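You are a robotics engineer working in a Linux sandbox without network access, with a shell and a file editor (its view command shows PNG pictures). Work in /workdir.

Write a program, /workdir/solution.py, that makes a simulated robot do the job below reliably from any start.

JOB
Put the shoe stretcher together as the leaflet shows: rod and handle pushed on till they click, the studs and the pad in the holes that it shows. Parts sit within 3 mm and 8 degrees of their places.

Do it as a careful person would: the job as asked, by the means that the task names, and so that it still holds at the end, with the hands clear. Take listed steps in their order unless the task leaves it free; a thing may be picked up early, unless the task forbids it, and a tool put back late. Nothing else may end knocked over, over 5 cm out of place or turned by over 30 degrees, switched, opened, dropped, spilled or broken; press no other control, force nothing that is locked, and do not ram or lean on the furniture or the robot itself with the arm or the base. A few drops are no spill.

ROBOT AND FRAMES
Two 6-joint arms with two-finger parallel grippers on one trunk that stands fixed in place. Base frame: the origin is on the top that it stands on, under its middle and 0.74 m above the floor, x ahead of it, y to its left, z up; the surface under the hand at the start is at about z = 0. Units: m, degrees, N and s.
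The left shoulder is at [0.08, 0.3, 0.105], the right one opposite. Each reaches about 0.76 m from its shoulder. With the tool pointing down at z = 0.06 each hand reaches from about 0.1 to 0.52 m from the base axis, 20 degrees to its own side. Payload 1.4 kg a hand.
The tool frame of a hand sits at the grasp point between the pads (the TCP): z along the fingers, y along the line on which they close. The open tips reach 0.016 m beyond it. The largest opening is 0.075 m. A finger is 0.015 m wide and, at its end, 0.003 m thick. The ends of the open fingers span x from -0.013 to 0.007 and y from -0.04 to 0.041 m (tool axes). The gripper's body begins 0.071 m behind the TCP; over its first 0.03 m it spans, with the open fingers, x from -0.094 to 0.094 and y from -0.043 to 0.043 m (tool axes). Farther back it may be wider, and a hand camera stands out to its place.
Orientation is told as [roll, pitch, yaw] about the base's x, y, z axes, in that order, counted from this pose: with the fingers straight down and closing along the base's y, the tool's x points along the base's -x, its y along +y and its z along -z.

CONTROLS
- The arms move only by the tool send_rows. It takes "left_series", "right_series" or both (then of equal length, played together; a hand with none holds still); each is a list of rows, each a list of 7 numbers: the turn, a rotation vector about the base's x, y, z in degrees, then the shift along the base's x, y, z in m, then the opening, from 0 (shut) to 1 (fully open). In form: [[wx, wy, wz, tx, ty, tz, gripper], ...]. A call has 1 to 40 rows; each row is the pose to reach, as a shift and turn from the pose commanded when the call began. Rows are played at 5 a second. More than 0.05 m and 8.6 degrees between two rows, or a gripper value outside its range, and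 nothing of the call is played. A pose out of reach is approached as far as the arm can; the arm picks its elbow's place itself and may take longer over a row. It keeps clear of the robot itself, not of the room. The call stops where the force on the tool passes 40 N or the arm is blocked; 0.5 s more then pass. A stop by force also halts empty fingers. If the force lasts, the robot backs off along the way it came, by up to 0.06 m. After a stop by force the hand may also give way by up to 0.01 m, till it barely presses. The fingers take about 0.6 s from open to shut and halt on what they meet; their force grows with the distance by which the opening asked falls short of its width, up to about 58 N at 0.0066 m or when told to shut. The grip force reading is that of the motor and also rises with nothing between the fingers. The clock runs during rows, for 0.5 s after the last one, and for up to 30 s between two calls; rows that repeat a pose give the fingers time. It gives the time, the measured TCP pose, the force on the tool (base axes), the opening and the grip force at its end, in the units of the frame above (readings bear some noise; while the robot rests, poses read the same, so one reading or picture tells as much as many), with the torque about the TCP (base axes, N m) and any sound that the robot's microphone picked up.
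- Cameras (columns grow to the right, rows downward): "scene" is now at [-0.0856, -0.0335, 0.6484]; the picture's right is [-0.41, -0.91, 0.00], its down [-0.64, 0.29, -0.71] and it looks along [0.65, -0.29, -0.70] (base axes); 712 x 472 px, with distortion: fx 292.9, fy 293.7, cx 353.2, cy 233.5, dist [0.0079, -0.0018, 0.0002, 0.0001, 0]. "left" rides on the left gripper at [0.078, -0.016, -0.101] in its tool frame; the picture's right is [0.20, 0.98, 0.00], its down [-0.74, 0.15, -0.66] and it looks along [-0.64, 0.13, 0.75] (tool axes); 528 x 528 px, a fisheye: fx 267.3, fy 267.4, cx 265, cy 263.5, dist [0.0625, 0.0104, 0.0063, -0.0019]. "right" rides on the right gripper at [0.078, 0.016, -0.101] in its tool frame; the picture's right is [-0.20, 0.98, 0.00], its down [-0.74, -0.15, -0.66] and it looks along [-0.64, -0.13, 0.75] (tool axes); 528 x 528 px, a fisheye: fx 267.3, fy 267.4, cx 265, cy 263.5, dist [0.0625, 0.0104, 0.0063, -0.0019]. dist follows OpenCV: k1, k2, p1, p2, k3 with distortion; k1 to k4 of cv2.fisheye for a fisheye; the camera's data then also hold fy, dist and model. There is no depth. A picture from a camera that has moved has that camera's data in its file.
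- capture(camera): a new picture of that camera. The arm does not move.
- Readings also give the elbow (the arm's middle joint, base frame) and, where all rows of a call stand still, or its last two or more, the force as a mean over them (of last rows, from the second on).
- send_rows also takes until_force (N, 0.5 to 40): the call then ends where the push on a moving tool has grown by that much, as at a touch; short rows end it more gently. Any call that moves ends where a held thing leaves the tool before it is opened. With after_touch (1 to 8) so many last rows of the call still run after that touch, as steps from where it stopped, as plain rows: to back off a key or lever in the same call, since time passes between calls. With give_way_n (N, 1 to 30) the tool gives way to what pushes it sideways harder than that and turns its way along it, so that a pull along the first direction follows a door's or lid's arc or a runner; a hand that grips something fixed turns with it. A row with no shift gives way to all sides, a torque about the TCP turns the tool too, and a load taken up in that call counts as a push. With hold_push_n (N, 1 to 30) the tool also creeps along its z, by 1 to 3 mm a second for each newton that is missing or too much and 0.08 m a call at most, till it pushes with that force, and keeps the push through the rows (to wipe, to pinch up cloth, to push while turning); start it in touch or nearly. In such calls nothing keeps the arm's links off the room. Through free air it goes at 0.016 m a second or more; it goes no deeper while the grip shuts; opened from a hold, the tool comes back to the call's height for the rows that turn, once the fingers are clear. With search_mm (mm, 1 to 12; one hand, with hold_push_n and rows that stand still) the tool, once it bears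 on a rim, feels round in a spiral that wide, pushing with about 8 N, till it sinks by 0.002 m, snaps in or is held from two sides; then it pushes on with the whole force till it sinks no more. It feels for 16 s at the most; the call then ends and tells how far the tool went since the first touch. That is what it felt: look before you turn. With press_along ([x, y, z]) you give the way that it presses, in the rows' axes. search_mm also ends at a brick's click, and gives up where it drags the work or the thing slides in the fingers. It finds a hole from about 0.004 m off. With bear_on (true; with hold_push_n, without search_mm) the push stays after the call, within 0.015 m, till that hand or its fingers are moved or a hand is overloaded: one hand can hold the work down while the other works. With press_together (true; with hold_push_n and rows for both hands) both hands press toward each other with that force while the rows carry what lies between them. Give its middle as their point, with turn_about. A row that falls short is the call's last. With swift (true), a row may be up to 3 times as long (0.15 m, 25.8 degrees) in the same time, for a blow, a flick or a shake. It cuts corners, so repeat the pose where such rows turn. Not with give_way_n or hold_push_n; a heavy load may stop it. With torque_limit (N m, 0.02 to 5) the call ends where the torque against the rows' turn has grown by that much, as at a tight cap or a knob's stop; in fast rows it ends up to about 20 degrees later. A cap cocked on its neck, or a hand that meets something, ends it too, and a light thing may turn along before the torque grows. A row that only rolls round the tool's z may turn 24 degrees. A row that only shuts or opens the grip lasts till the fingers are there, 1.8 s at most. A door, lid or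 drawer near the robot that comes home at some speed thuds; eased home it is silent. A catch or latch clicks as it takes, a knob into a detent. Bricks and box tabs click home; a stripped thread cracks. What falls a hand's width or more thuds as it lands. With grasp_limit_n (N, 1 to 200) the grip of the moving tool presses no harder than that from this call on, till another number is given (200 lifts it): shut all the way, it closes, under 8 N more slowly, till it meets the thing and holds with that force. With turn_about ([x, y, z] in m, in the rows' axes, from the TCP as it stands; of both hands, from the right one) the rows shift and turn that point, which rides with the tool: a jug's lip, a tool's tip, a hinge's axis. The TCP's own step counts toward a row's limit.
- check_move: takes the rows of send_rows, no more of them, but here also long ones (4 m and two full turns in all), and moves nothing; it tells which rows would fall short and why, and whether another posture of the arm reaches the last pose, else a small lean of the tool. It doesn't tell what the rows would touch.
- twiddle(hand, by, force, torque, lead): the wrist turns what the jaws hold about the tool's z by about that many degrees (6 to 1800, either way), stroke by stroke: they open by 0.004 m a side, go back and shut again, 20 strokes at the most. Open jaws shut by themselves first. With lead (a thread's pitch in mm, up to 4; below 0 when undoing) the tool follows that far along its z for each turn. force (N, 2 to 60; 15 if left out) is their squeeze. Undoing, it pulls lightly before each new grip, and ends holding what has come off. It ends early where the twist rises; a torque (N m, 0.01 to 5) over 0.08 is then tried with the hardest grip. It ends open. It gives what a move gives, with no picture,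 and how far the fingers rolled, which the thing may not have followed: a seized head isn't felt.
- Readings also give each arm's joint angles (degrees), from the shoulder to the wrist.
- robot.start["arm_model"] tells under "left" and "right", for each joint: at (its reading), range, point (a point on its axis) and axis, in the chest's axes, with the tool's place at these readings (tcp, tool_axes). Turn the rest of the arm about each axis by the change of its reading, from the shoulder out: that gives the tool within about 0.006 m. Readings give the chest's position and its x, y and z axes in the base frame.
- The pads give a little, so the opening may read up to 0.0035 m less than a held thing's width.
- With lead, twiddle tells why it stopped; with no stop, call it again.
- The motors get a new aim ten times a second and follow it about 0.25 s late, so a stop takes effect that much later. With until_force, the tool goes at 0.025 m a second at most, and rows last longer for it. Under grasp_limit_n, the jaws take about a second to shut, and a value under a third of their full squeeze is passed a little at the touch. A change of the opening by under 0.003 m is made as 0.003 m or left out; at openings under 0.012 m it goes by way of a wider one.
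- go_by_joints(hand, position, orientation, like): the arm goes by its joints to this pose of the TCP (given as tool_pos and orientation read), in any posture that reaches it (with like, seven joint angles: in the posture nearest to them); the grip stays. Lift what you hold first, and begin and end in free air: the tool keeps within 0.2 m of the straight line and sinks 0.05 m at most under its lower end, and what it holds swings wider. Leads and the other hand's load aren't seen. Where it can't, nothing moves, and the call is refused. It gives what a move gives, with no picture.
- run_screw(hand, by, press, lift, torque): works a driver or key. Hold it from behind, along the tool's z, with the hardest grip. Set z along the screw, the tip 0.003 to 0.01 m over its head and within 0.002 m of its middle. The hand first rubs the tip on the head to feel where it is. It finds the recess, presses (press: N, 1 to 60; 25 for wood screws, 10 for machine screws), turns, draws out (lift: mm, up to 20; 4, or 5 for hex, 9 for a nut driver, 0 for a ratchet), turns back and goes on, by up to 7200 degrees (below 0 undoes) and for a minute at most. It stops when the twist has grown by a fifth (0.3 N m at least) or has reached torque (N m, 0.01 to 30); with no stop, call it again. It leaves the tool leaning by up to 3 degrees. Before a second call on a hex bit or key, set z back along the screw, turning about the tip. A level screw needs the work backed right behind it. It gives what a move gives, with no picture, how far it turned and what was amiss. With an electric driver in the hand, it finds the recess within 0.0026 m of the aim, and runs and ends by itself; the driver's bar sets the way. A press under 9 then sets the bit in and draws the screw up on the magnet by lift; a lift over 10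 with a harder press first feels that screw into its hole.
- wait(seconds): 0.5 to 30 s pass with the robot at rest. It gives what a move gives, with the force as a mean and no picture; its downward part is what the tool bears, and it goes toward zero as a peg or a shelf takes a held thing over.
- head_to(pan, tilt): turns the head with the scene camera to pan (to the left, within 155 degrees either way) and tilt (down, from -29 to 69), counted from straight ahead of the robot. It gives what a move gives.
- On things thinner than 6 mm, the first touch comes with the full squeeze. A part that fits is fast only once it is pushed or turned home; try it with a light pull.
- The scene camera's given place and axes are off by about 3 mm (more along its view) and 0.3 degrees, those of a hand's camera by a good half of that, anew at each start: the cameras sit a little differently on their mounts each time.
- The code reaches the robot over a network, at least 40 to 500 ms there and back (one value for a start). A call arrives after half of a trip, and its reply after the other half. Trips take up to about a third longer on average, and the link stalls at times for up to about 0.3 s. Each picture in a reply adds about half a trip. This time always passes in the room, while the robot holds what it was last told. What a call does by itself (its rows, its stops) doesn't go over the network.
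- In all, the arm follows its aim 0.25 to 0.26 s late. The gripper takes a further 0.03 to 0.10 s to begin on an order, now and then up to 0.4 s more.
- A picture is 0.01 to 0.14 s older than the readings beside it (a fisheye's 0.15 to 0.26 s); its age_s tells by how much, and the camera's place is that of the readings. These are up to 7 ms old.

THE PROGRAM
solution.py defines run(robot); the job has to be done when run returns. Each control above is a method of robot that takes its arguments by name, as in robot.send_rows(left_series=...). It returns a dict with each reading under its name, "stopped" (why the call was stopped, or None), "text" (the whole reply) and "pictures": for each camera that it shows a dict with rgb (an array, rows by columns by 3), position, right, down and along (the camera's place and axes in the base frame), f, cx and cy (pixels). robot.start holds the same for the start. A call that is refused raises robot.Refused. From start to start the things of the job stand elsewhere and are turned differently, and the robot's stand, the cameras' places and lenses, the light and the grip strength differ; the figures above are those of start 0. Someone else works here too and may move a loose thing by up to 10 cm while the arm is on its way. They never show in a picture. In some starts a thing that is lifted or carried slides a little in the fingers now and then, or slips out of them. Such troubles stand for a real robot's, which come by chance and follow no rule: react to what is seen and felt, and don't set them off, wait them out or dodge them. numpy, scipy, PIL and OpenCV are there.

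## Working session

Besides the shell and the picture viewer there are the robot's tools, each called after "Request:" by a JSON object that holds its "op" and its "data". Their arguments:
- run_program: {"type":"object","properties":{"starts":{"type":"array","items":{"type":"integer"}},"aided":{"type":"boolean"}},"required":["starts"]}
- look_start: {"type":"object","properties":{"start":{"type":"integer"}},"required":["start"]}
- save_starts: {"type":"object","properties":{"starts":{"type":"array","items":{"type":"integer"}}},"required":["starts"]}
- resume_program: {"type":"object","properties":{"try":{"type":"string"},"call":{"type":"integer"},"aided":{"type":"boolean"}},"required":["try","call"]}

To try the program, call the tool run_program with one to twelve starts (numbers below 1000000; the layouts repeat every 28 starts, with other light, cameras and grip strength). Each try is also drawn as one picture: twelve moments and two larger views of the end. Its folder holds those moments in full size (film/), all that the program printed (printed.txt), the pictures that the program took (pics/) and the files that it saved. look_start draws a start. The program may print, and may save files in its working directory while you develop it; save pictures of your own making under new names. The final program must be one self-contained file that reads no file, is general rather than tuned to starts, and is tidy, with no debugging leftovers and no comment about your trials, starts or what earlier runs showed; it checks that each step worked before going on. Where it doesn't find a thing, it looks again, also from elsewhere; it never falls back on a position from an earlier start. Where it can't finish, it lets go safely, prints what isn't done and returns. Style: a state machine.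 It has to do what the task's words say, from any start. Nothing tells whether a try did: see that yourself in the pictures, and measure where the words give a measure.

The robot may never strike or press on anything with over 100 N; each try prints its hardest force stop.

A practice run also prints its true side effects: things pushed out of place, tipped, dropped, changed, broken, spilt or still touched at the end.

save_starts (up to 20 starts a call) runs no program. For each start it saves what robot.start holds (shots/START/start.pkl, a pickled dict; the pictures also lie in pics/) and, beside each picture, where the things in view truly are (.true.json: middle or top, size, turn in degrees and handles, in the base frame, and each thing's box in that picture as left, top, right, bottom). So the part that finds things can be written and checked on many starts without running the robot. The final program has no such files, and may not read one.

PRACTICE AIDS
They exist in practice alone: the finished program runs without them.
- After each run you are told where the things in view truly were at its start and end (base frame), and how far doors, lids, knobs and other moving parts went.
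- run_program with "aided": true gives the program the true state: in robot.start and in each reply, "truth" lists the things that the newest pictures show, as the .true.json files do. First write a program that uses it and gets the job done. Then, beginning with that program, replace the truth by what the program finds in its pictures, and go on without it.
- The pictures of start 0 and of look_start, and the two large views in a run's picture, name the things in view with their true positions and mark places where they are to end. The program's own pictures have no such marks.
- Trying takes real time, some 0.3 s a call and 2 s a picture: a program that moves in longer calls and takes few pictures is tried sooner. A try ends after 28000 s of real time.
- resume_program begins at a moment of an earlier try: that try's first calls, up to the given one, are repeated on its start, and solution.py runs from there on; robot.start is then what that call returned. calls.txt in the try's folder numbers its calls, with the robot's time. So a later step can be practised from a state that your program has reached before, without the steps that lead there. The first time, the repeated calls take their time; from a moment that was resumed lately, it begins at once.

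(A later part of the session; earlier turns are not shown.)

```bash
cd /workdir && cat src/c_vision.py src/c2_search.py
```

```text
# ---------------------------------------------------------------- pictures

MAT_COLOUR = np.array([85.0, 97.0, 90.0])


def ramp(values, zero, one):
    return np.clip((values - zero) / (one - zero), 0, 1)


def sample(image, pixels):
    flat = pixels.reshape(len(pixels), -1, 2).astype(np.float32)
    values = cv2.remap(image, flat[..., 0], flat[..., 1], cv2.INTER_LINEAR, borderMode=cv2.BORDER_REPLICATE)
    return values.reshape(pixels.shape[:-1] + image.shape[2:])


class Picture:
    """One picture with its lens; colours are judged relative to the green mat's."""

    def __init__(self, camera, data):
        self.camera = camera
        self.raw = np.asarray(data["rgb"], np.float32)
        self.size = np.array(self.raw.shape[1::-1])
        self.focal = np.array([data["f"], data["fy"]])
        self.centre = np.array([data["cx"], data["cy"]])
        self.fisheye = data["model"] == "fisheye"
        self.bend = np.array(data["dist"][:4] if self.fisheye else [*data["dist"][:2], 0, 0])
        self.given_pose = frame(data["right"], data["along"], data["position"])
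        self.balance(MAT_COLOUR)

    def balance(self, mat_colour, saturation=1.0):
        self.rgb = cv2.GaussianBlur(self.raw, (0, 0), 0.6) * (MAT_COLOUR / mat_colour).astype(np.float32)
        logs = np.log(self.rgb + 4) - np.log(MAT_COLOUR + 4).astype(np.float32)
        self.tones = (logs[..., 0] - logs[..., 1]) / saturation, (logs[..., 2] - logs[..., 1]) / saturation, logs[..., 1]
        self.masks = {}

    def _distort(self, t):
        k, s = self.bend, t * t
        return t * (1 + s * (k[0] + s * (k[1] + s * (k[2] + s * k[3]))))

    def pixels(self, points):
        """Where points in the camera's frame appear."""
        off = np.hypot(points[..., 0], points[..., 1])
        angle = np.minimum(np.arctan2(off, points[..., 2]), 1.4)
        radius = self._distort(angle if self.fisheye else np.tan(np.minimum(angle, 1.1)))
        return points[..., :2] * (radius / np.maximum(off, 1e-12))[..., None] * self.focal + self.centre

    def rays(self, pixels):
        plane = (pixels - self.centre) / self.focal
        radius = np.linalg.norm(plane, axis=-1, keepdims=True)
        grid = np.linspace(0, 1.9 if not self.fisheye else 1.4, 1500)
        t = np.interp(radius, self._distort(grid), grid)
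        angle = t if self.fisheye else np.arctan(t)
        return np.concatenate([unit(plane) * np.sin(angle), np.cos(angle)], axis=-1)

    def shows(self, pixels, border=4):
        inside = ((pixels > border) & (pixels < self.size - 1 - border)).all(-1)
        return inside & (np.linalg.norm(pixels - self.centre, axis=-1) < 305) if self.fisheye else inside

    def mask(self, colour):
        """How well each pixel has one of the named colours, from 0 to 1."""
        if colour not in self.masks:
            self.masks[colour] = self._judge(colour, *self.tones).astype(np.float32)
        return self.masks[colour]

    def _judge(self, colour, red, blue, light):
        if colour == "mat":
            return ramp(red - 0.3 * blue, 0.16, 0.05) * ramp(np.abs(blue), 0.22, 0.10) * ramp(light, -1.2, -0.8)
        if colour == "wood":
            return (ramp(red - 0.5 * blue, 0.16, 0.34) * ramp(red + blue, 0.55, 0.35) * ramp(blue, -0.70, -0.52)
                    * ramp(light, -1.1, -0.7))
        if colour == "beech":
            return self.mask("wood") * ramp(red, 0.32, 0.39)
        if colour == "brass":
            return ramp(blue + 0.6 * red, -0.17, -0.38) * ramp(blue, -0.35, -0.55)
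        if colour == "red":
            return ramp(red + blue, 0.35, 0.70) * ramp(red, 0.4, 0.65)
        if colour == "blue":
            return ramp(blue - red, 0.2, 0.5)
        if colour == "hole":
            around = cv2.morphologyEx(np.ascontiguousarray(self.rgb[..., 0]), cv2.MORPH_CLOSE, np.ones((27, 27)))
            return ramp(self.rgb[..., 0] / (around + 1), 0.75, 0.45)
        grey = ramp(blue, -0.16, -0.05) * ramp(blue, 0.40, 0.28) * ramp(red, 0.45, 0.3)
        if colour == "finger":
            return ramp(light, -0.15, -0.4) * ramp(blue, -0.35, -0.2) * ramp(np.abs(red - 0.15), 0.35, 0.2)
        if colour == "black":
            return grey * ramp(light, 0.05, -0.2) * np.maximum(ramp(red + blue, 0.03, 0.12), ramp(light, -0.45, -0.7))
        low = {"white": 0.15, "steel": -0.05}[colour]
        return grey * ramp(light, low, low + 0.25)

    def find_edges(self, pixels, normals, reach, colour):
        """Along each outward normal, the offset at which `colour` ends, and how sure that is."""
        steps = np.arange(-math.ceil(reach.max()) - 2.5, math.ceil(reach.max()) + 2.6, 0.5)
        line = pixels[:, None] + steps[:, None] * normals[:, None]
        along = (normals[:, ::-1] * [1, -1])[:, None]
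        rgb = sum(sample(self.rgb, line + k * along) for k in (-1, 0, 1)) / 3
        mask = sample(self.mask(colour), line)
        slope = (rgb[:, 7:-3] - rgb[:, 3:-7])
        slope = np.linalg.norm(slope - 0.45 * slope.mean(-1, keepdims=True), axis=-1)
        inner, outer = np.maximum(mask[:, :-10], mask[:, 2:-8]), np.minimum(mask[:, 10:], mask[:, 8:-2])
        sure = (inner - outer) * ramp(slope, 3, 12)
        steps = steps[5:-5]
        peak = (slope[:, 1:-1] >= slope[:, :-2]) & (slope[:, 1:-1] > slope[:, 2:])
        near = np.abs(steps[1:-1]) / reach[:, None]
        score = sure[:, 1:-1] * peak * (near <= 1) * (1 - 0.5 * near) * np.minimum(slope[:, 1:-1], 60) ** 0.3
        rows, best = np.arange(len(pixels)), score.argmax(1) + 1
        before, at, after = (slope[rows, best + k] for k in (-1, 0, 1))
        offset = steps[best] + 0.25 * (before - after) / np.minimum(before - 2 * at + after, -1e-6)
        return offset, np.where(score[rows, best - 1] > 0, sure[rows, best], 0)


# ---------------------------------------------------------------- the world as the robot believes it

class Body:
    """A rigid thing, placed relative to a parent: another body, a hand or the base (None)."""

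    def __init__(self, name, solids, states):
        self.name, self.solids, self.states = name, solids, states
        self.parent = None
        self.local = None


class Outline:
    """Points on the visible outline of one solid in one picture."""

    def __init__(self, body, solid, points, normals):
        self.body, self.solid, self.points, self.normals = body, solid, points, normals


class World:
    """A Kalman filter over the places of all things and over the errors of arms and cameras.

    An arm's errors are its joints' offsets, their sag under the arm's weight, a shift of its foot,
    a slack that fades as it moves, and its camera's seat. Pictures correct everything together, by
    matching the outlines of the things' models to colour edges.
    """

    ARM_SPREAD = np.concatenate([
        np.array([1.5, 1.5, 1.5, 3, 3, 3]) * DEG, np.array([0, 0.6, 0.6, 6, 6, 0]) * 1e-3, [5 * MM] * 3,
        [0.25 * DEG] * 3, [0.8 * MM] * 3, [0.2 * DEG] * 3, [1.3 * MM, 1.3 * MM, 2.5 * MM]])
    OFFSET, SAG, FOOT, SLACK, SEAT = slice(0, 6), slice(6, 12), slice(12, 15), slice(15, 21), slice(21, 27)
    USUAL_SAG = np.array([0, 1, 1, 10, 10, 0]) * 1e-3
    SCENE_SPREAD = np.array([0.3 * DEG] * 3 + [3 * MM, 3 * MM, 5 * MM])

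    def __init__(self, start):
        count = len(self.ARM_SPREAD)
        self.states = {"left": slice(0, count), "right": slice(count, 2 * count),
                       "scene": slice(2 * count, 2 * count + 6)}
        first = 2 * count + 6
        self.bodies = {name: Body(name, solids, slice(first + 6 * i, first + 6 * i + 6))
                       for i, (name, solids) in enumerate(SHAPES.items())}
        self.errors = np.zeros(first)
        for side in SIDES:
            self.errors[self.states[side]][self.SAG] = self.USUAL_SAG
        spread = np.concatenate([self.ARM_SPREAD, self.ARM_SPREAD, self.SCENE_SPREAD, np.zeros(6 * len(SHAPES))])
        self.cov = np.diag(spread ** 2)
        self.joints = {side: read_joints(start, side) for side in SIDES}
        self.opening = {side: start[side + "_opening"] for side in SIDES}
        self.mount = {side: inverse(read_tool(start, side)) @ Picture(side, start["pictures"][side]).given_pose
                      for side in SIDES}
        self.mount_readings = {side: 0 for side in SIDES}
        self.colours = {}

    # -- arms

    def learn_mount(self, picture):
        """Averages the readings of a camera's place on its hand."""
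        side = picture.camera
        self.mount_readings[side] += 1
        old, new = self.mount[side], inverse(Chain(side, self.joints[side]).tool) @ picture.given_pose
        step = np.concatenate([turn_between(old, new), new[:3, 3] - old[:3, 3]])
        self.mount[side] = nudged(old, step / self.mount_readings[side])

    def take_readings(self, reply):
        for side in SIDES:
            q = read_joints(reply, side)
            travel = np.abs(q - self.joints[side]).max()
            self.joints[side], self.opening[side] = q, reply[side + "_opening"]
            self.loosen_arm(side, math.exp(-travel / (25 * DEG) - 0.01))

    def loosen_arm(self, side, keep):
        slack = np.arange(self.states[side].start, self.states[side].stop)[self.SLACK]
        self.errors[slack] *= keep
        self.cov[slack] *= keep
        self.cov[:, slack] *= keep
        self.cov[slack, slack] += (1 - keep ** 2) * self.ARM_SPREAD[self.SLACK] ** 2

    def true_chain(self, side, q):
        errors = self.errors[self.states[side]]
        return Chain(side, q + errors[self.OFFSET] + errors[self.SAG] * Chain(side, q).weight_torques())

    def hand_at(self, side, q):
        """Where the hand truly is when the joints read q."""
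        errors = self.errors[self.states[side]]
        tool = shift(errors[self.FOOT]) @ self.true_chain(side, q).tool
        return tool @ nudged(np.eye(4), errors[self.SLACK])

    def joints_for(self, side, tool):
        """The joint readings that truly bring the hand to a pose, or None."""
        errors = self.errors[self.states[side]]
        bare = shift(-errors[self.FOOT]) @ tool @ inverse(nudged(np.eye(4), errors[self.SLACK]))
        q = solve_joints(side, bare)
        if q is None:
            return None
        q = q - errors[self.OFFSET]
        return q - errors[self.SAG] * Chain(side, q).weight_torques()

    # -- poses and how they depend on the state

    def pose(self, name):
        if name is None:
            return np.eye(4)
        if name in SIDES:
            return self.hand_at(name, self.joints[name])
        return self.pose(self.bodies[name].parent) @ self.bodies[name].local

    def relative(self, name, to):
        return inverse(self.pose(to)) @ self.pose(name)

    def twists(self, name):
        result = np.zeros((6, len(self.cov)))
        if name in SIDES:
            own, tool = result[:, self.states[name]], self.pose(name)
            own[:, self.OFFSET] = self.true_chain(name, self.joints[name]).twists()
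            own[:, self.SAG] = own[:, self.OFFSET] * Chain(name, self.joints[name]).weight_torques()
            own[3:, self.FOOT] = np.eye(3)
            own[:, self.SLACK] = twist_matrix(tool[:3, :3], tool[:3, 3])
        elif name is not None:
            body = self.bodies[name]
            result = self.twists(body.parent)
            result[:, body.states] = twist_matrix(self.pose(body.parent)[:3, :3], self.pose(name)[:3, 3])
        return result

    def camera_pose(self, picture):
        if picture.camera == "scene":
            return picture.given_pose @ nudged(np.eye(4), self.errors[self.states["scene"]])
        return self.pose(picture.camera) @ self.hand_camera(picture.camera)

    def hand_camera(self, side):
        return self.mount[side] @ nudged(np.eye(4), self.errors[self.states[side]][self.SEAT])

    def camera_twists(self, picture):
        pose = self.camera_pose(picture)
        own = twist_matrix(pose[:3, :3], pose[:3, 3])
        if picture.camera == "scene":
            result = self.twists(None)
            result[:, self.states["scene"]] = own
        else:
            result = self.twists(picture.camera)
            result[:, self.states[picture.camera]][:, self.SEAT] = own
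        return result

    def snapshot(self):
        return self.errors.copy(), self.cov.copy(), {n: (b.parent, b.local) for n, b in self.bodies.items()}

    def restore(self, snapshot):
        self.errors, self.cov = snapshot[0].copy(), snapshot[1].copy()
        for name, (parent, local) in snapshot[2].items():
            self.bodies[name].parent, self.bodies[name].local = parent, local

    def _step(self, step):
        self.errors = self.errors + step[:len(self.errors)]
        for body in self.known():
            body.local = nudged(body.local, step[body.states])

    def root(self, name):
        """The hand that carries a thing, or None."""
        while name in self.bodies:
            name = self.bodies[name].parent
        return name

    def known(self):
        return [body for body in self.bodies.values() if self.is_known(body.name)]

    def is_known(self, name):
        body = self.bodies.get(name)
        return body is None or (body.local is not None and self.is_known(body.parent))

    # -- changing beliefs about bodies

    def place(self, name, parent, local, spread):
        """Forgets a body's past. `spread`: turns and shifts in the parent's axes."""
        body = self.bodies[name]
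        body.parent, body.local = parent, local
        self.cov[body.states] = 0
        self.cov[:, body.states] = 0
        self.loosen(name, spread)

    def loosen(self, name, spread):
        states = self.bodies[name].states
        self.cov[states, states] += np.diag(np.square(spread))

    def attach(self, name, parent):
        """Gives a body a new parent; it stays where it is."""
        body, pose = self.bodies[name], self.pose(name)
        change = np.eye(len(self.cov))
        change[body.states] = np.linalg.solve(twist_matrix(self.pose(parent)[:3, :3], pose[:3, 3]),
                                              self.twists(name) - self.twists(parent))
        self.cov = change @ self.cov @ change.T
        body.parent, body.local = parent, inverse(self.pose(parent)) @ pose

    def constrain(self, name, misfit):
        """Tells the filter that misfit(pose in the parent) is 0, give or take 1."""
        body = self.bodies[name]
        value = np.asarray(misfit(body.local))
        slopes = np.zeros((len(value), len(self.cov)))
        slopes[:, body.states] = np.transpose([(misfit(nudged(body.local, 1e-6 * e)) - value) / 1e-6 for e in np.eye(6)])
        gain = self.cov @ slopes.T @ np.linalg.inv(slopes @ self.cov @ slopes.T + np.eye(len(value)))
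        self.cov = self.cov - gain @ slopes @ self.cov
        self._step(-gain @ value)

    # -- seeing

    def placed_solids(self, camera=None):
        """(owner, solid, pose) of all that is known; of the robot, all that this camera can see."""
        result = []
        for body in self.known():
            result += [(body.name, *entry) for entry in part_solids(body.name, self.pose(body.name))]
        for side in SIDES:
            hand = self.pose(side)
            result += [(side, solid, hand @ pose) for solid, pose in hand_solids(side, self.opening[side])
                       if side != camera or solid is not CAMERA_BLOCK]
            if side != camera:
                result += [(side + " arm", solid, pose)
                           for solid, pose in arm_solids(self.true_chain(side, self.joints[side]))]
        return result

    @staticmethod
    def hidden(points, eye, solids, owner=None, own_solid=None):
        """Which points have something in front of them, or a like-coloured part of their body behind."""
        result = np.zeros(len(points), bool)
        distance = np.linalg.norm(points - eye, axis=1)
        rays = (points - eye) / distance[:, None]
        for name, solid, pose in solids:
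            if solid is own_solid or not solid.opaque or (name == owner and solid.colour is None):
                continue
            margin = solid.margin if name != owner else -3 * solid.roughness * (not own_solid.opaque)
            to_centre = carry(pose, solid.centre) - eye
            near = ~result & (to_centre @ to_centre - (rays @ to_centre) ** 2 < (solid.radius + margin) ** 2)
            if near.any():
                enter, leave = solid.span(carry(inverse(pose), eye), rays[near] @ pose[:3, :3], margin)
                blends = name == owner and solid.colour == own_solid.colour
                result[near] = (enter < leave) & (leave > 0) & (blends | (enter < distance[near] - 0.4 * MM))
        return result

    def outlines(self, picture, names):
        camera = self.camera_pose(picture)
        solids = self.placed_solids(picture.camera)
        result = []
        for name, solid, pose in solids:
            if name not in names or solid.colour is None or not solid.samples:
                continue
            points, normals = solid.outline(carry(inverse(pose), camera[:3, 3]), 2.5 / picture.focal[0])
            points, normals = carry(pose, points), normals @ pose[:3, :3].T
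            keep = picture.shows(picture.pixels(carry(inverse(camera), points)))
            keep[keep] = ~self.hidden(points[keep], camera[:3, 3], solids, name, solid)
            keep = np.flatnonzero(keep)
            if len(keep) > 2:
                keep = keep[::1 + len(keep) // solid.samples]
                result.append(Outline(name, solid, points[keep], normals[keep]))
        return result

    def colours_on(self, picture, name, xs, ys, z):
        """The colours at the visible ones of a grid of points on a thing."""
        camera = self.camera_pose(picture)
        points = carry(self.pose(name), box(np.arange(*xs, 0.012), np.arange(*ys, 0.012), (z,)))
        pixels = picture.pixels(carry(inverse(camera), points))
        keep = picture.shows(pixels) & ~self.hidden(points, camera[:3, 3], self.placed_solids(picture.camera))
        return sample(cv2.blur(picture.raw, (3, 3)), pixels[keep]) if keep.any() else np.zeros((0, 3))

    def balance(self, picture):
        """Sets the picture's colours by the mat and the rack, wherever enough of them shows."""
        mat, saturation = self.colours.get(picture.camera, (None, 1.0))
        colours = self.colours_on(picture, "board", (-0.27, 0.28), (-0.005, 0.14), 0.001)
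        if len(colours) > (5 if mat is None else 40):
            redness = (colours[:, 0] + 1) / (colours[:, 1] + 1)
            mat = np.median(colours[redness < np.percentile(redness, 30) + 0.06], axis=0)
            colours = self.colours_on(picture, "rack", (-0.27, 0.28), (-0.045, 0.05), 0.009) if self.is_known("rack") else []
            if len(colours) > 40:
                logs = np.log(colours * MAT_COLOUR / mat + 4) - np.log(MAT_COLOUR + 4)
                saturation = float(np.clip(np.median(logs[:, 0] - logs[:, 1]) / 0.30, 0.75, 1.3))
            self.colours[picture.camera] = mat, saturation
        picture.balance(MAT_COLOUR if mat is None else mat, saturation)

    def measure(self, picture, outline, slopes, reach):
        """For each outline point: how far outside it the edge lies (pixels), and how sure that is."""
        local = carry(inverse(self.camera_pose(picture)), outline.points)
        outward = outline.normals @ self.camera_pose(picture)[:3, :3]
        pixels = picture.pixels(local)
        normals = unit(picture.pixels(local + 1e-5 * outward) - pixels)
        spread = np.sqrt(np.maximum(np.einsum("ij,ij->i", slopes @ self.cov, slopes), 0))
        offset, sure = picture.find_edges(pixels, normals, np.minimum(3 * spread + 2.5, reach), outline.solid.colour)
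        seen = picture.rays(pixels + offset[:, None] * normals)
        return picture.focal[0] * np.einsum("ij,ij->i", seen, outward), sure * (sure > 0.25)

    def fit(self, picture, names, reaches=(24, 14, 8, 4, 2.5, 2.5)):
        """Corrects the state by the outlines of the named things; gives (share matched, points) of each."""
        prior, total = self.snapshot(), np.zeros(len(self.cov))
        for reach in reaches:
            eye, camera_twists = self.camera_pose(picture)[:3, 3], self.camera_twists(picture)
            twists = {name: self.twists(name) - camera_twists for name in names}
            information, pull = np.zeros_like(self.cov), np.zeros(len(self.cov))
            matched = {name: np.zeros(2) for name in names}
            for outline in self.outlines(picture, names):
                scale = picture.focal[0] / np.linalg.norm(outline.points - eye, axis=1, keepdims=True)
                slopes = scale * np.hstack([np.cross(outline.points, outline.normals), outline.normals])
                slopes = slopes @ twists[outline.body]
                offset, sure = self.measure(picture, outline, slopes, reach)
                noise = np.hypot(0.6, outline.solid.roughness * scale[:, 0])
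                weight = sure / (noise ** 2 + (reach / 10) ** 2) / (1 + (offset / np.maximum(reach / 3, noise)) ** 2)
                target, common = offset + slopes @ total, weight @ slopes
                share = 1 / (weight.sum() + 1 / outline.solid.blur ** 2)  # an outline may seem evenly too wide
                information += slopes.T @ (weight[:, None] * slopes) - share * np.outer(common, common)
                pull += (weight * target) @ slopes - share * common * (weight @ target)
                matched[outline.body] += [np.sum((sure > 0) & (np.abs(offset) < 0.6 + noise)), len(sure)]
            cov = np.linalg.solve(np.eye(len(total)) + prior[1] @ information, prior[1])
            total = cov @ pull
            self.restore(prior)
            self._step(total)
        self.cov = (cov + cov.T) / 2
        return {name: (good / max(count, 1), int(count)) for name, (good, count) in matched.items()}




# ---------------------------------------------------------------- searching a picture

def grid(centre, radius, step):
    """Level places within a radius of a centre."""
    line = np.arange(-math.floor(radius / step), math.floor(radius / step) + 1) * step
    offsets = box(line, line, (0,))
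    return centre + offsets[np.linalg.norm(offsets, axis=1) <= radius]


def open_view(world, picture, name):
    """1 where the picture may show a thing, 0 where the robot or another known thing is."""
    result = np.ones(picture.raw.shape[:2], np.uint8)
    to_camera = inverse(world.camera_pose(picture))
    for owner, solid, pose in world.placed_solids(picture.camera):
        if owner not in (name, "board", "rack") and solid.opaque:
            points = carry(to_camera @ pose, solid.outline(inverse(to_camera @ pose)[:3, 3], 0.01)[0])
            points = points[points[:, 2] > 0.2 * np.linalg.norm(points, axis=1)]
            if len(points) > 2:
                cv2.fillConvexPoly(result, cv2.convexHull(np.round(picture.pixels(points)).astype(np.int32)), 0)
    return result * picture.shows(np.stack(np.meshgrid(*map(np.arange, picture.size)), -1), border=0)


def rank_poses(world, picture, name, attitudes, places, blur):
    """Tries a thing in each attitude at each place; gives (score, pose) of each attitude's best place.

    The score is the length of outline, in pixels, that has the thing's colour inside and not outside.
    `blur` (m) is how far from the outline the colours are looked at.
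    """
    camera, free = world.camera_pose(picture), open_view(world, picture, name)
    to_camera, middle = inverse(camera), places.mean(0)
    masks = {colour: (picture.mask(colour) - 0.5) * free for colour in {s.colour for s in SHAPES[name]} - {None, "hole"}}
    result = []
    for attitude in attitudes:
        pose, scores = shift(middle) @ attitude, np.zeros(len(places))
        own = [(name, *entry) for entry in part_solids(name, pose)]
        for _, solid, at in own:
            if solid.colour in masks and solid.samples:
                spacing = max(solid.radius / 6, 1.5 * MM) / np.linalg.norm(middle - camera[:3, 3])
                points, normals = solid.outline(carry(inverse(at), camera[:3, 3]), spacing)
                points, normals = carry(at, points), normals @ at[:3, :3].T
                shown = ~world.hidden(points, camera[:3, 3], own, name, solid)
                for side in (-1, 1) if shown.any() else ():
                    probes = (points + side * min(blur, solid.thickness / 2) * normals)[shown] + (places - middle)[:, None]
                    pixels = picture.pixels(carry(to_camera, probes))
                    scores -= side * spacing * picture.focal[0] * sample(masks[solid.colour], pixels).sum(1)
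        result.append((scores.max(), shift(places[scores.argmax()]) @ attitude))
    return sorted(result, key=lambda entry: -entry[0])


def find_board(world, picture):
    """The board's rough pose, from a view of the top from above: the greenest area is the mat."""
    step = 0.006
    xs, ys = np.arange(-0.2, 1.0, step), np.arange(-0.9, 0.9, step)
    places = box(xs, ys, (MAT_HEIGHT,)).reshape(len(xs), len(ys), 3)
    pixels = picture.pixels(carry(inverse(world.camera_pose(picture)), places))
    free = sample(open_view(world, picture, "board").astype(np.float32), pixels) > 0.9
    colours = sample(cv2.medianBlur(picture.raw, 5), pixels)
    green = np.log((colours[..., 1] + 4) / (colours[..., 0] + 4))
    greenest = free & (green >= np.percentile(green[free], 97.5))
    picture.balance(np.median(colours[greenest], axis=0))
    mat = ((sample(picture.mask("mat"), pixels) - 0.5) * free).astype(np.float32)
    offsets = box(*[np.arange(-60, 61) * step] * 2, (0,)).reshape(121, 121, 3)
    best = (0, None)
    for yaw in np.arange(0, 360, 3) * DEG:
        u, v, _ = np.moveaxis(offsets @ turn(yaw * EZ)[:3, :3], -1, 0)
        template = 2.0 * ((abs(u) < 0.29) & (v > -0.03) & (v < 0.157)) - ((abs(u) < 0.32) & (abs(v) < 0.18))
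        template -= 2.0 * (np.hypot((u + 0.144) / 0.076, (v - 0.04) / 0.039) < 1)
        scores = cv2.filter2D(mat, -1, template.astype(np.float32), borderType=cv2.BORDER_CONSTANT) * step ** 2
        if scores.max() > best[0]:
            best = (scores.max(), shift(places.reshape(-1, 3)[scores.argmax()]) @ turn(yaw * EZ))
    return best[1] if best[0] > 0.04 else None
```

```bash
cd /workdir && cat src/d_motion.py src/e_plan.py src/f_job.py
```

```text
# ---------------------------------------------------------------- moving

OTHER = {"left": "right", "right": "left"}
JOINT_MARGIN = 2 * DEG
ROW_LENGTH, ROW_TURN = 0.035, 6.5 * DEG
TRAVEL_GAP = 0.025
# A joint sticks anywhere near its aim. Shaking the aim, ever less, leaves the joint in the middle.
SHAKE = np.array([0.6, 1.5, -1.3, 1.2, 1.2, 1.2]) * DEG
FADING = [1, -0.9, 0.8, -0.7, 0.6, -0.52, 0.44, -0.36, 0.28, -0.2, 0.1, 0, 0]


class Trouble(Exception):
    """A step did not go as planned."""


class Obstacles:
    """All that an arm and its load must not touch."""

    def __init__(self, world, side, ignore=(), extra=()):
        self.world, self.side = world, side
        self.load = [(solid, world.relative(body.name, side)) for body in world.known()
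                     if world.root(body.name) == side and body.name not in ignore
                     for solid in body.solids if solid.opaque]
        solids = [(solid, np.eye(4)) for solid in FIXTURES] + list(extra)
        solids += [(solid, pose) for name, solid, pose in world.placed_solids()
                   if solid.opaque and name not in (*ignore, side + " arm") and world.root(name) != side]
        self.planes = [solid.planes @ inverse(pose) - [0, 0, 0, solid.margin] for solid, pose in solids]
        self.probes = [carry(pose, solid.probes) for solid, pose in solids]
        self.margins = [solid.margin for solid, _ in solids]
        self.all_planes = np.vstack(self.planes)
        self.firsts = np.cumsum([0] + [len(planes) for planes in self.planes[:-1]])

    def solids_gap(self, solids, enough):
        """The least distance of the placed solids from the obstacles, or `enough`."""
        centres = np.array([[*carry(pose, solid.centre), 1] for solid, pose in solids])
        least = np.maximum.reduceat(centres @ self.all_planes.T, self.firsts, axis=1)
        least -= np.array([[solid.radius + solid.margin] for solid, _ in solids])
        result = enough
        for i, j in zip(*np.nonzero(least < enough)):
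            solid, pose = solids[i]
            planes = self.planes[j] @ pose
            gap = (solid.probes @ planes[:, :3].T + planes[:, 3]).max(1).min() - solid.margin
            if gap < result + solid.radius:
                inner = solid.clearance(carry(inverse(pose), self.probes[j])).min()
                result = min(result, gap, inner - solid.margin - self.margins[j])
        return result

    def gap(self, q, opening, enough=TRAVEL_GAP):
        """The least distance of the arm, its hand and its load from anything, or `enough`."""
        if joint_room(q) < JOINT_MARGIN:
            return -1.0
        hand = self.world.hand_at(self.side, q)
        limbs = arm_solids(self.world.true_chain(self.side, q))
        solids = [(solid, hand @ pose) for solid, pose in hand_solids(self.side, opening) + self.load]
        points = np.vstack([carry(pose, solid.corners) for solid, pose in solids])
        own = min(solid.clearance(carry(inverse(pose), points)).min() for solid, pose in limbs[:2])
        return min(own + 0.01, self.solids_gap(solids + limbs[2:], enough))


def dense(side, corners, length=ROW_LENGTH, angle=ROW_TURN):
    """Joint angles along straight lines from corner to corner, in short steps; without the first corner."""
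    path = []
    for start, end in zip(corners, corners[1:]):
        tools = [Chain(side, q).tool for q in np.linspace(start, end, 7)]
        steps = max(max(np.linalg.norm(b[:3, 3] - a[:3, 3]) / length, np.linalg.norm(turn_between(a, b)) / angle)
                    for a, b in zip(tools, tools[1:]))
        path += list(np.linspace(start, end, 2 + int(6 * steps))[1:])
    return path


def find_route(obstacles, start, goal, opening, dice):
    """Corners of a way that leaves all things more room the farther it is from its ends, or None."""
    side = obstacles.side
    ends = [(Chain(side, q).tool[:3, 3], obstacles.gap(q, opening) - 1.5 * MM) for q in (start, goal)]

    def is_free(corners):
        path = dense(side, corners, 0.015, 5 * DEG)[:-1]
        for i in sorted(range(len(path)), key=lambda i: i % 5):
            place = Chain(side, path[i]).tool[:3, 3]
            need = min(TRAVEL_GAP, *(gap + 0.2 * np.linalg.norm(place - end) for end, gap in ends))
            if obstacles.gap(path[i], opening, need) < need:
                return False
        return True

    def raised(q, angle):
        return q - angle * np.eye(6)[1]

    if is_free([start, goal]):
        return [start, goal]
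    for first, last in ((6, 6), (12, 12), (0, 15), (15, 0), (22, 22)):
        corners = [start, raised(start, first * DEG), raised(goal, last * DEG), goal]
        if is_free(corners):
            return corners
    reached = [[start]], [[goal]]
    for attempt in range(600):
        near, far = reached[attempt % 2], reached[1 - attempt % 2]
        way = near[dice.integers(len(near))]
        corner = way[-1] + dice.normal(0, 18 * DEG, 6) * dice.uniform(0.2, 1.3) + dice.uniform(0, 0.4) * (far[0][0] - way[-1])
        if joint_room(corner) > 3 * JOINT_MARGIN and obstacles.gap(corner, opening) >= TRAVEL_GAP and is_free([way[-1], corner]):
            near.append(way + [corner])
            for rest in sorted(far, key=lambda other: len(other) + np.abs(other[-1] - corner).sum())[:2]:
                if is_free([corner, rest[-1]]):
                    corners = near[-1] + rest[::-1]
                    return corners[::-1] if attempt % 2 else corners
    return None


class Rig:
    """The robot's controls, in terms of the world model."""

    def __init__(self, robot):
        self.robot, self.world = robot, World(robot.start)
        self.reply = robot.start
        self.aim = dict(self.world.joints)
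        self.asked_opening = {side: MAX_OPENING for side in SIDES}
        self.shakes = {side: 0 for side in SIDES}
        self.dice = np.random.default_rng(0)
        self.heard = []

    def call(self, control, **arguments):
        try:
            self.reply = getattr(self.robot, control)(**arguments)
        except self.robot.Refused as refusal:
            raise Trouble(f"{control} was refused: {refusal}") from None
        self.world.take_readings(self.reply)
        self.heard.append(str(self.reply.get("heard", "")))

    def play(self, paths, **options):
        """Plays paths of joint angles; they follow on the arms' present aims."""
        count = max(len(path) for path in paths.values())
        size = 40 if max(np.abs(np.array(path) - path[0]).max() for path in paths.values()) < 50 * DEG else 22
        for first in range(0, count, size):
            series = {}
            for side, path in paths.items():
                start = Chain(side, self.aim[side]).tool
                aims = [path[min(i, len(path) - 1)] for i in range(first, min(first + size, count))]
                tools = [Chain(side, q).tool for q in aims]
                grip = float(np.clip(self.asked_opening[side] / MAX_OPENING, 0, 1))
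                series[side + "_series"] = [[*map(float, turn_between(start, tool) / DEG),
                                             *map(float, tool[:3, 3] - start[:3, 3]), grip] for tool in tools]
                self.aim[side] = aims[-1]
            self.call("send_rows", **series, **options)
            if self.reply["stopped"]:
                self.aim.update({side: self.world.joints[side] for side in paths})
                raise Trouble(f"a move was stopped: {self.reply['stopped']}")

    def set_opening(self, side, opening):
        self.asked_opening[side] = opening
        self.play({side: [self.aim[side]] * 5})

    def joints_for(self, side, tool):
        q = self.world.joints_for(side, tool)
        if joint_room(q) < JOINT_MARGIN / 2:
            raise Trouble(f"the {side} hand can't reach its goal")
        return q

    def travel(self, side, goal, ignore=()):
        """Goes round all things to the joint angles `goal`."""
        opening = max(self.world.opening[side], self.asked_opening[side])
        corners = find_route(Obstacles(self.world, side, ignore), self.world.joints[side], goal, opening, self.dice)
        if corners is None:
            raise Trouble(f"no free way for the {side} hand")
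        self.shakes[side] = 0
        self.play({side: dense(side, [self.aim[side]] + corners[1:]) + [goal] * 3})

    def line(self, side, tool, step=0.012):
        """The path along which the hand goes straight from its aim to a pose."""
        start = self.world.hand_at(side, self.aim[side])
        way = np.concatenate([turn_between(start, tool), tool[:3, 3] - start[:3, 3]])
        count = 1 + int(max(np.linalg.norm(way[:3]) / (4 * DEG), np.linalg.norm(way[3:]) / step))
        return [self.joints_for(side, nudged(start, way * (i + 1) / count)) for i in range(count)]

    def move(self, side, tool, step=0.012):
        path = self.line(side, tool, step)
        self.play({side: path + path[-1:] * 2})

    def settle(self, side, tool, strength=1.0):
        """Goes straight to a pose, shakes the joints into place and learns how far they rest off their aims."""
        path = self.line(side, tool)
        self.shakes[side] = 1 if len(path) > 2 else self.shakes[side] + 1
        self.play({side: path + [path[-1] + k * strength * SHAKE for k in FADING]})
        self.aim[side] = self.aim[side] + (self.world.joints[side] - self.aim[side]) * max(1 / self.shakes[side], 0.5)

    def glide(self, side, tool, step=1.5 * MM, strength=0.8):
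        """Goes slowly straight to a pose; the shaking keeps the joints from sticking and parts from jamming."""
        path = self.line(side, tool, step)
        shaken = [q + (-1) ** (len(path) - i) * strength * SHAKE for i, q in enumerate(path)]
        self.play({side: shaken + [path[-1] + k * strength * SHAKE for k in FADING[2:]]})

    def capture(self, camera):
        picture = Picture(camera, self.robot.capture(camera=camera)["pictures"][camera])
        if camera in SIDES:
            self.world.learn_mount(picture)
        if self.world.is_known("board"):
            self.world.balance(picture)
        return picture


def pushing(side, q, force, point):
    """The aim at which an arm that stands at q exerts `force` at `point`."""
    return q + Chain(side, q).torques(force, point) / STIFFNESS


# ---------------------------------------------------------------- planning grips

UP = frame(EZ, -EX, (0, 0, 0))
TIP_LENGTH, TIP_HALF_WIDTH = 15.35 * MM, 6 * MM
CLICK_FORCE = 34.0
HOVER = 0.06


class Part:
    """How a part is held and where it belongs in the toe block's frame. Lengths in millimetres.

    width: between the fingers. stations: where along its x it may be taken. tips: where the fingertips
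    end, below its axis (lying parts) or above the head's underside (standing ones). entry: how far it
    is engaged when home. spins: by how much it may be rolled about its x. push: the force that seats it.
    """

    def __init__(self, seat, width, stations, tips, entry, spins, push, standing=False):
        self.seat = shift(np.array(seat) * MM) @ (UP if standing else np.eye(4))
        self.width, self.tips, self.entry = width * MM, tips * MM, entry * MM
        self.stations, self.spins = np.array(stations) * MM, np.array(spins) * DEG
        self.push, self.standing, self.short = push, standing, 4 * MM * standing

    def grips(self):
        """(cost, tool pose in the part's frame) of each way to hold it."""
        for pitch, flip, station in itertools.product(np.arange(-60, 61, 10) * DEG, (0, 1), self.stations):
            attitude = turn(pitch * EY) @ FINGERS_DOWN @ turn(flip * math.pi * EZ)
            corner = TIP_HALF_WIDTH * math.sin(abs(pitch))
            if self.standing:
                tips = inverse(UP) @ shift(-0.5 * TIP_HALF_WIDTH * math.sin(pitch), 0, self.tips + 0.5 * corner)
            else:
                tips = shift(station, 0, corner - self.tips)
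            cost = (pitch / (40 * DEG)) ** 2 * (1 + 3 * self.standing) + 1.5 * flip + abs(station - self.stations[0]) / 0.05
            if not (flip and self.standing):
                yield cost, tips @ attitude @ shift(0, 0, -TIP_LENGTH)


def button(hole, width):
    return Part(HOLES[hole], width, [0], 1.5, 13, range(-180, 180, 15), 20, standing=True)


PARTS = {
    "rod": Part((-20.7, 0, 0), 8, [85, 70, 55, 100], 7, 20.7, [0, 15, -15, 30, -30, 45, -45], CLICK_FORCE),
    "spacer": Part((5.8, 0, 0), 23.5, [20], 5, 116.5, [0, 15, -15, 30, -30], 0),
    "heel": Part((45.8, 0, 0), 52.4, [20], 2, 76.5, [0], 0),
    "handle": Part((100.3, 0, 0), 52.6, [25.8], 7, 22, [0], CLICK_FORCE),
    "stud1": button(0, 16), "stud2": button(3, 16), "stud3": button(4, 16), "pad": button(6, 27.4),
}


def backed_off(tool, distance):
    return tool @ shift(0, 0, -distance)


def strain(q):
    """How awkward a posture is: near a joint's limit, or with a stretched elbow."""
    if joint_room(q) < JOINT_MARGIN:
        return math.inf
    room = np.minimum(q - JOINT_LOW, JOINT_HIGH - q)
    return float(np.sum(np.maximum(1 - room / (12 * DEG), 0) ** 2) + max(1 - room[2] / (45 * DEG), 0) * 2)


def best_pose(obstacles, candidates, opening, least_gap, limit=math.inf):
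    """Of (cost, tool poses) candidates, the cheapest whose poses are all free: (cost, first pose) or None."""
    world, side = obstacles.world, obstacles.side
    ranked = []
    for cost, tools in candidates:
        qs = []
        for tool in tools:
            qs.append(world.joints_for(side, tool))
            if cost + strain(qs[-1]) >= limit:
                break
        else:
            ranked.append((cost + max(map(strain, qs)), tools[0], qs))
    best = None
    for cost, tool, qs in sorted(ranked, key=lambda entry: entry[0]):
        if cost >= limit:
            break
        gap = math.inf
        for q in qs:
            gap = min(gap, obstacles.gap(q, opening, least_gap + 4 * MM)) if gap >= least_gap else gap
        cost += 0.5 * (1 - (gap - least_gap) / (4 * MM))
        if gap >= least_gap and cost < limit:
            best, limit = (cost, tool), cost
    return best


def push_aim(world, side, tool, force, point):
    """The aim at which a hand that stays at `tool` exerts `force` at `point`."""
    q = world.joints_for(side, tool)
    return None if q is None else q + world.true_chain(side, q).torques(force, point) / STIFFNESS


def spin_cost(part, spin):
    return 0 if part.standing else (spin / (30 * DEG)) ** 2


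def pick_poses(part, pose, grip):
    for spin in part.spins:
        tool = pose @ turn(spin * EX) @ grip
        yield spin_cost(part, spin), [tool, shift(0.025 * EZ) @ tool, backed_off(tool, HOVER)]


def mount_poses(world, side, part, seat, grip):
    for spin in part.spins:
        tool = seat @ shift(part.short * EX) @ turn(spin * EX) @ grip
        start = shift((part.entry + 0.01) * seat[:3, 0]) @ tool
        if joint_room(push_aim(world, side, tool, -part.push * seat[:3, 0], seat[:3, 3])) > 0:
            yield spin_cost(part, spin), [tool, start, backed_off(tool, 0.04)]


def plan_mount(world, side, name, ignore=()):
    """The best way to take a part and put it straight on: (cost, tool at the pick, tool at the seat) or None."""
    part, pose = PARTS[name], world.pose(name)
    pose = pose if part.standing else righted(pose)
    seat = world.pose("toe") @ part.seat
    at_pick = Obstacles(world, side, ignore)
    at_seat = Obstacles(world, side, (name, *ignore), part_solids(name, seat @ shift(part.short * EX)))
    best = (math.inf,)
    for cost, grip in sorted(part.grips(), key=lambda entry: entry[0]):
        pick = best_pose(at_pick, pick_poses(part, pose, grip), min(part.width + 0.016, MAX_OPENING), 0.5 * MM, best[0] - cost)
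        if pick:
            mount = best_pose(at_seat, mount_poses(world, side, part, seat, grip), part.width + 0.008, 0.5 * MM,
                              best[0] - cost - pick[0])
            if mount:
                best = (cost + pick[0] + mount[0], pick[1], mount[1])
    return best if len(best) > 1 else None


def plan_hold(world, side, ignore=()):
    """The best grip on the toe block's nose: (cost, tool) or None."""
    toe, candidates = world.pose("toe"), []
    for pitch, flip in itertools.product(np.arange(-65, 66, 5) * DEG, (0, 1)):
        corner = TIP_HALF_WIDTH * math.sin(abs(pitch))
        tool = (toe @ shift(-0.139, 0, corner - 0.020) @ turn(pitch * EY) @ FINGERS_DOWN @ turn(flip * math.pi * EZ)
                @ shift(0, 0, -TIP_LENGTH))
        if joint_room(push_aim(world, side, tool, CLICK_FORCE * toe[:3, 0] - 10 * EZ, tool[:3, 3])) > 0:
            candidates.append((((pitch + 45 * DEG) / (30 * DEG)) ** 2 + flip, [tool, backed_off(tool, HOVER)]))
    return best_pose(Obstacles(world, side, ignore), candidates, MAX_OPENING, 0.5 * MM)


# ---------------------------------------------------------------- the job

FLAT = np.array([0.1 * DEG, 0.1 * DEG, 1 * DEG, 1 * MM, 1 * MM, 0.1 * MM])
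ON_RACK = {"rod": shift(-0.086, -0.009, 0.0237), "spacer": shift(0.115, -0.009, 0.0262), "handle": shift(0.222, 0.015, 0.0252),
           "stud1": shift(-0.1644, -0.03, 0.0237) @ UP, "stud2": shift(-0.2124, -0.03, 0.0237) @ UP,
           "stud3": shift(-0.2604, -0.03, 0.0237) @ UP, "pad": shift(-0.2353, 0.03, 0.0237) @ UP}


def spread(degrees, millimetres):
    return np.concatenate([np.broadcast_to(degrees, 3) * DEG, np.broadcast_to(millimetres, 3) * MM])


class Job:
    def __init__(self, robot):
        self.rig = Rig(robot)
        self.world = self.rig.world
        self.picture = None
        self.holder = None

    def look(self, camera):
        self.picture = self.rig.capture(camera)
        names = [body.name for body in self.world.known()]
        if camera in SIDES and camera != self.holder and all(self.world.root(name) != camera for name in names):
            names.append(camera)
        return self.world.fit(self.picture, names, (40, 24, 14, 8, 4, 2.5, 2.5))

    def survey(self):
        world = self.world
        picture = self.rig.capture("scene")
        world.place("board", None, find_board(world, picture), spread([0, 0, 3], [10, 10, 0]))
        world.balance(picture)
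        world.place("rack", "board", shift(0, -0.09, 0), 2 * FLAT)
        world.place("toe", "board", shift(-0.068, 0.04, 0.024), 3 * FLAT)
        for name, pose in ON_RACK.items():
            world.place(name, "rack", pose, spread(0.7, [1, 0.5, 0.4]))
        world.fit(picture, ["board", "rack", "toe"])
        board = world.pose("board")
        ranked = rank_poses(world, picture, "leaflet", [turn(EZ * (heading(board[:3, 0]) + a * DEG)) for a in range(-12, 13, 3)],
                            grid(carry(board, [0, 0.3, -0.009]), 0.08, 0.008), 0.012)
        world.place("leaflet", None, ranked[0][1], spread([0, 0, 2], [6, 6, 0]))
        ranked = rank_poses(world, picture, "heel", [turn(EZ * a * DEG) @ shift(-0.0275, 0, 0.024) for a in range(0, 360, 15)],
                            grid(carry(board, [0.25, 0.06, 0]), 0.09, 0.004), 0.004)
        world.place("heel", None, ranked[0][1], FLAT * [1, 1, 15, 5, 5, 1])
        self.look("scene")

    def miss(self, side, goal):
        return carry(inverse(goal), self.world.pose(side)[:3, 3])

    def approach(self, side, goal, tolerance=1.0 * MM):
        """Brings the open hand to a pose that the function `goal` tells anew after each look."""
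        rig = self.rig
        rig.travel(side, rig.joints_for(side, backed_off(goal(), HOVER)))
        self.look(side)
        rig.move(side, backed_off(goal(), 0.035))
        self.look(side)
        rig.settle(side, backed_off(goal(), 0.018))
        self.look(side)
        for attempt in range(4):
            rig.settle(side, goal(), 0.7)
            self.look(side)
            print("   approach miss", self.miss(side, goal()) / MM, turn_between(goal(), self.world.pose(side)) / DEG)
            if np.linalg.norm(self.miss(side, goal())) < tolerance:
                break

    def hold_toe(self, side):
        plan = plan_hold(self.world, side)
        grip = inverse(self.world.pose("toe")) @ plan[1]
        self.approach(side, lambda: self.world.pose("toe") @ grip, 2 * MM)
        self.rig.set_opening(side, 0.056)
        self.rig.glide(side, self.world.pose("toe") @ shift(0.006, 0, 0) @ grip)
        q = self.rig.aim[side]
        tips = carry(self.world.hand_at(side, q), TIP_LENGTH * EZ)
        self.rig.play({side: [pushing(side, q, -12 * k * EZ, tips) for k in (0.1, 0.2, 0.3, 0.5, 0.7, 1, 1, 1)]})
        self.holder = side
        self.world.loosen("toe", 2 * FLAT)
        self.look(side)

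    def lying(self, name):
        return self.world.pose(name) if PARTS[name].standing else righted(self.world.pose(name))

    def pick(self, side, name, tool):
        world, rig, part = self.world, self.rig, PARTS[name]
        grip = inverse(self.lying(name)) @ tool
        rig.set_opening(side, min(part.width + 0.018, MAX_OPENING))
        self.approach(side, lambda: self.lying(name) @ grip)
        rig.set_opening(side, 0)
        print("   closed", world.opening[side], rig.reply[side + "_grasp_force"])
        world.attach(name, side)
        world.loosen(name, spread([2, 0.7, 4], [0.4, 2, 0.4]))
        station = part.stations[0] * EX
        world.constrain(name, lambda pose: np.array([carry(pose, station)[1] / (0.2 * MM), pose[1, 0] / (0.5 * DEG)]))
        rig.move(side, shift(0.03 * EZ) @ world.pose(side), 0.008)
        world.loosen("rack", FLAT)
        world.loosen(name, spread(0.5, 0.2))
        self.look(side)
```

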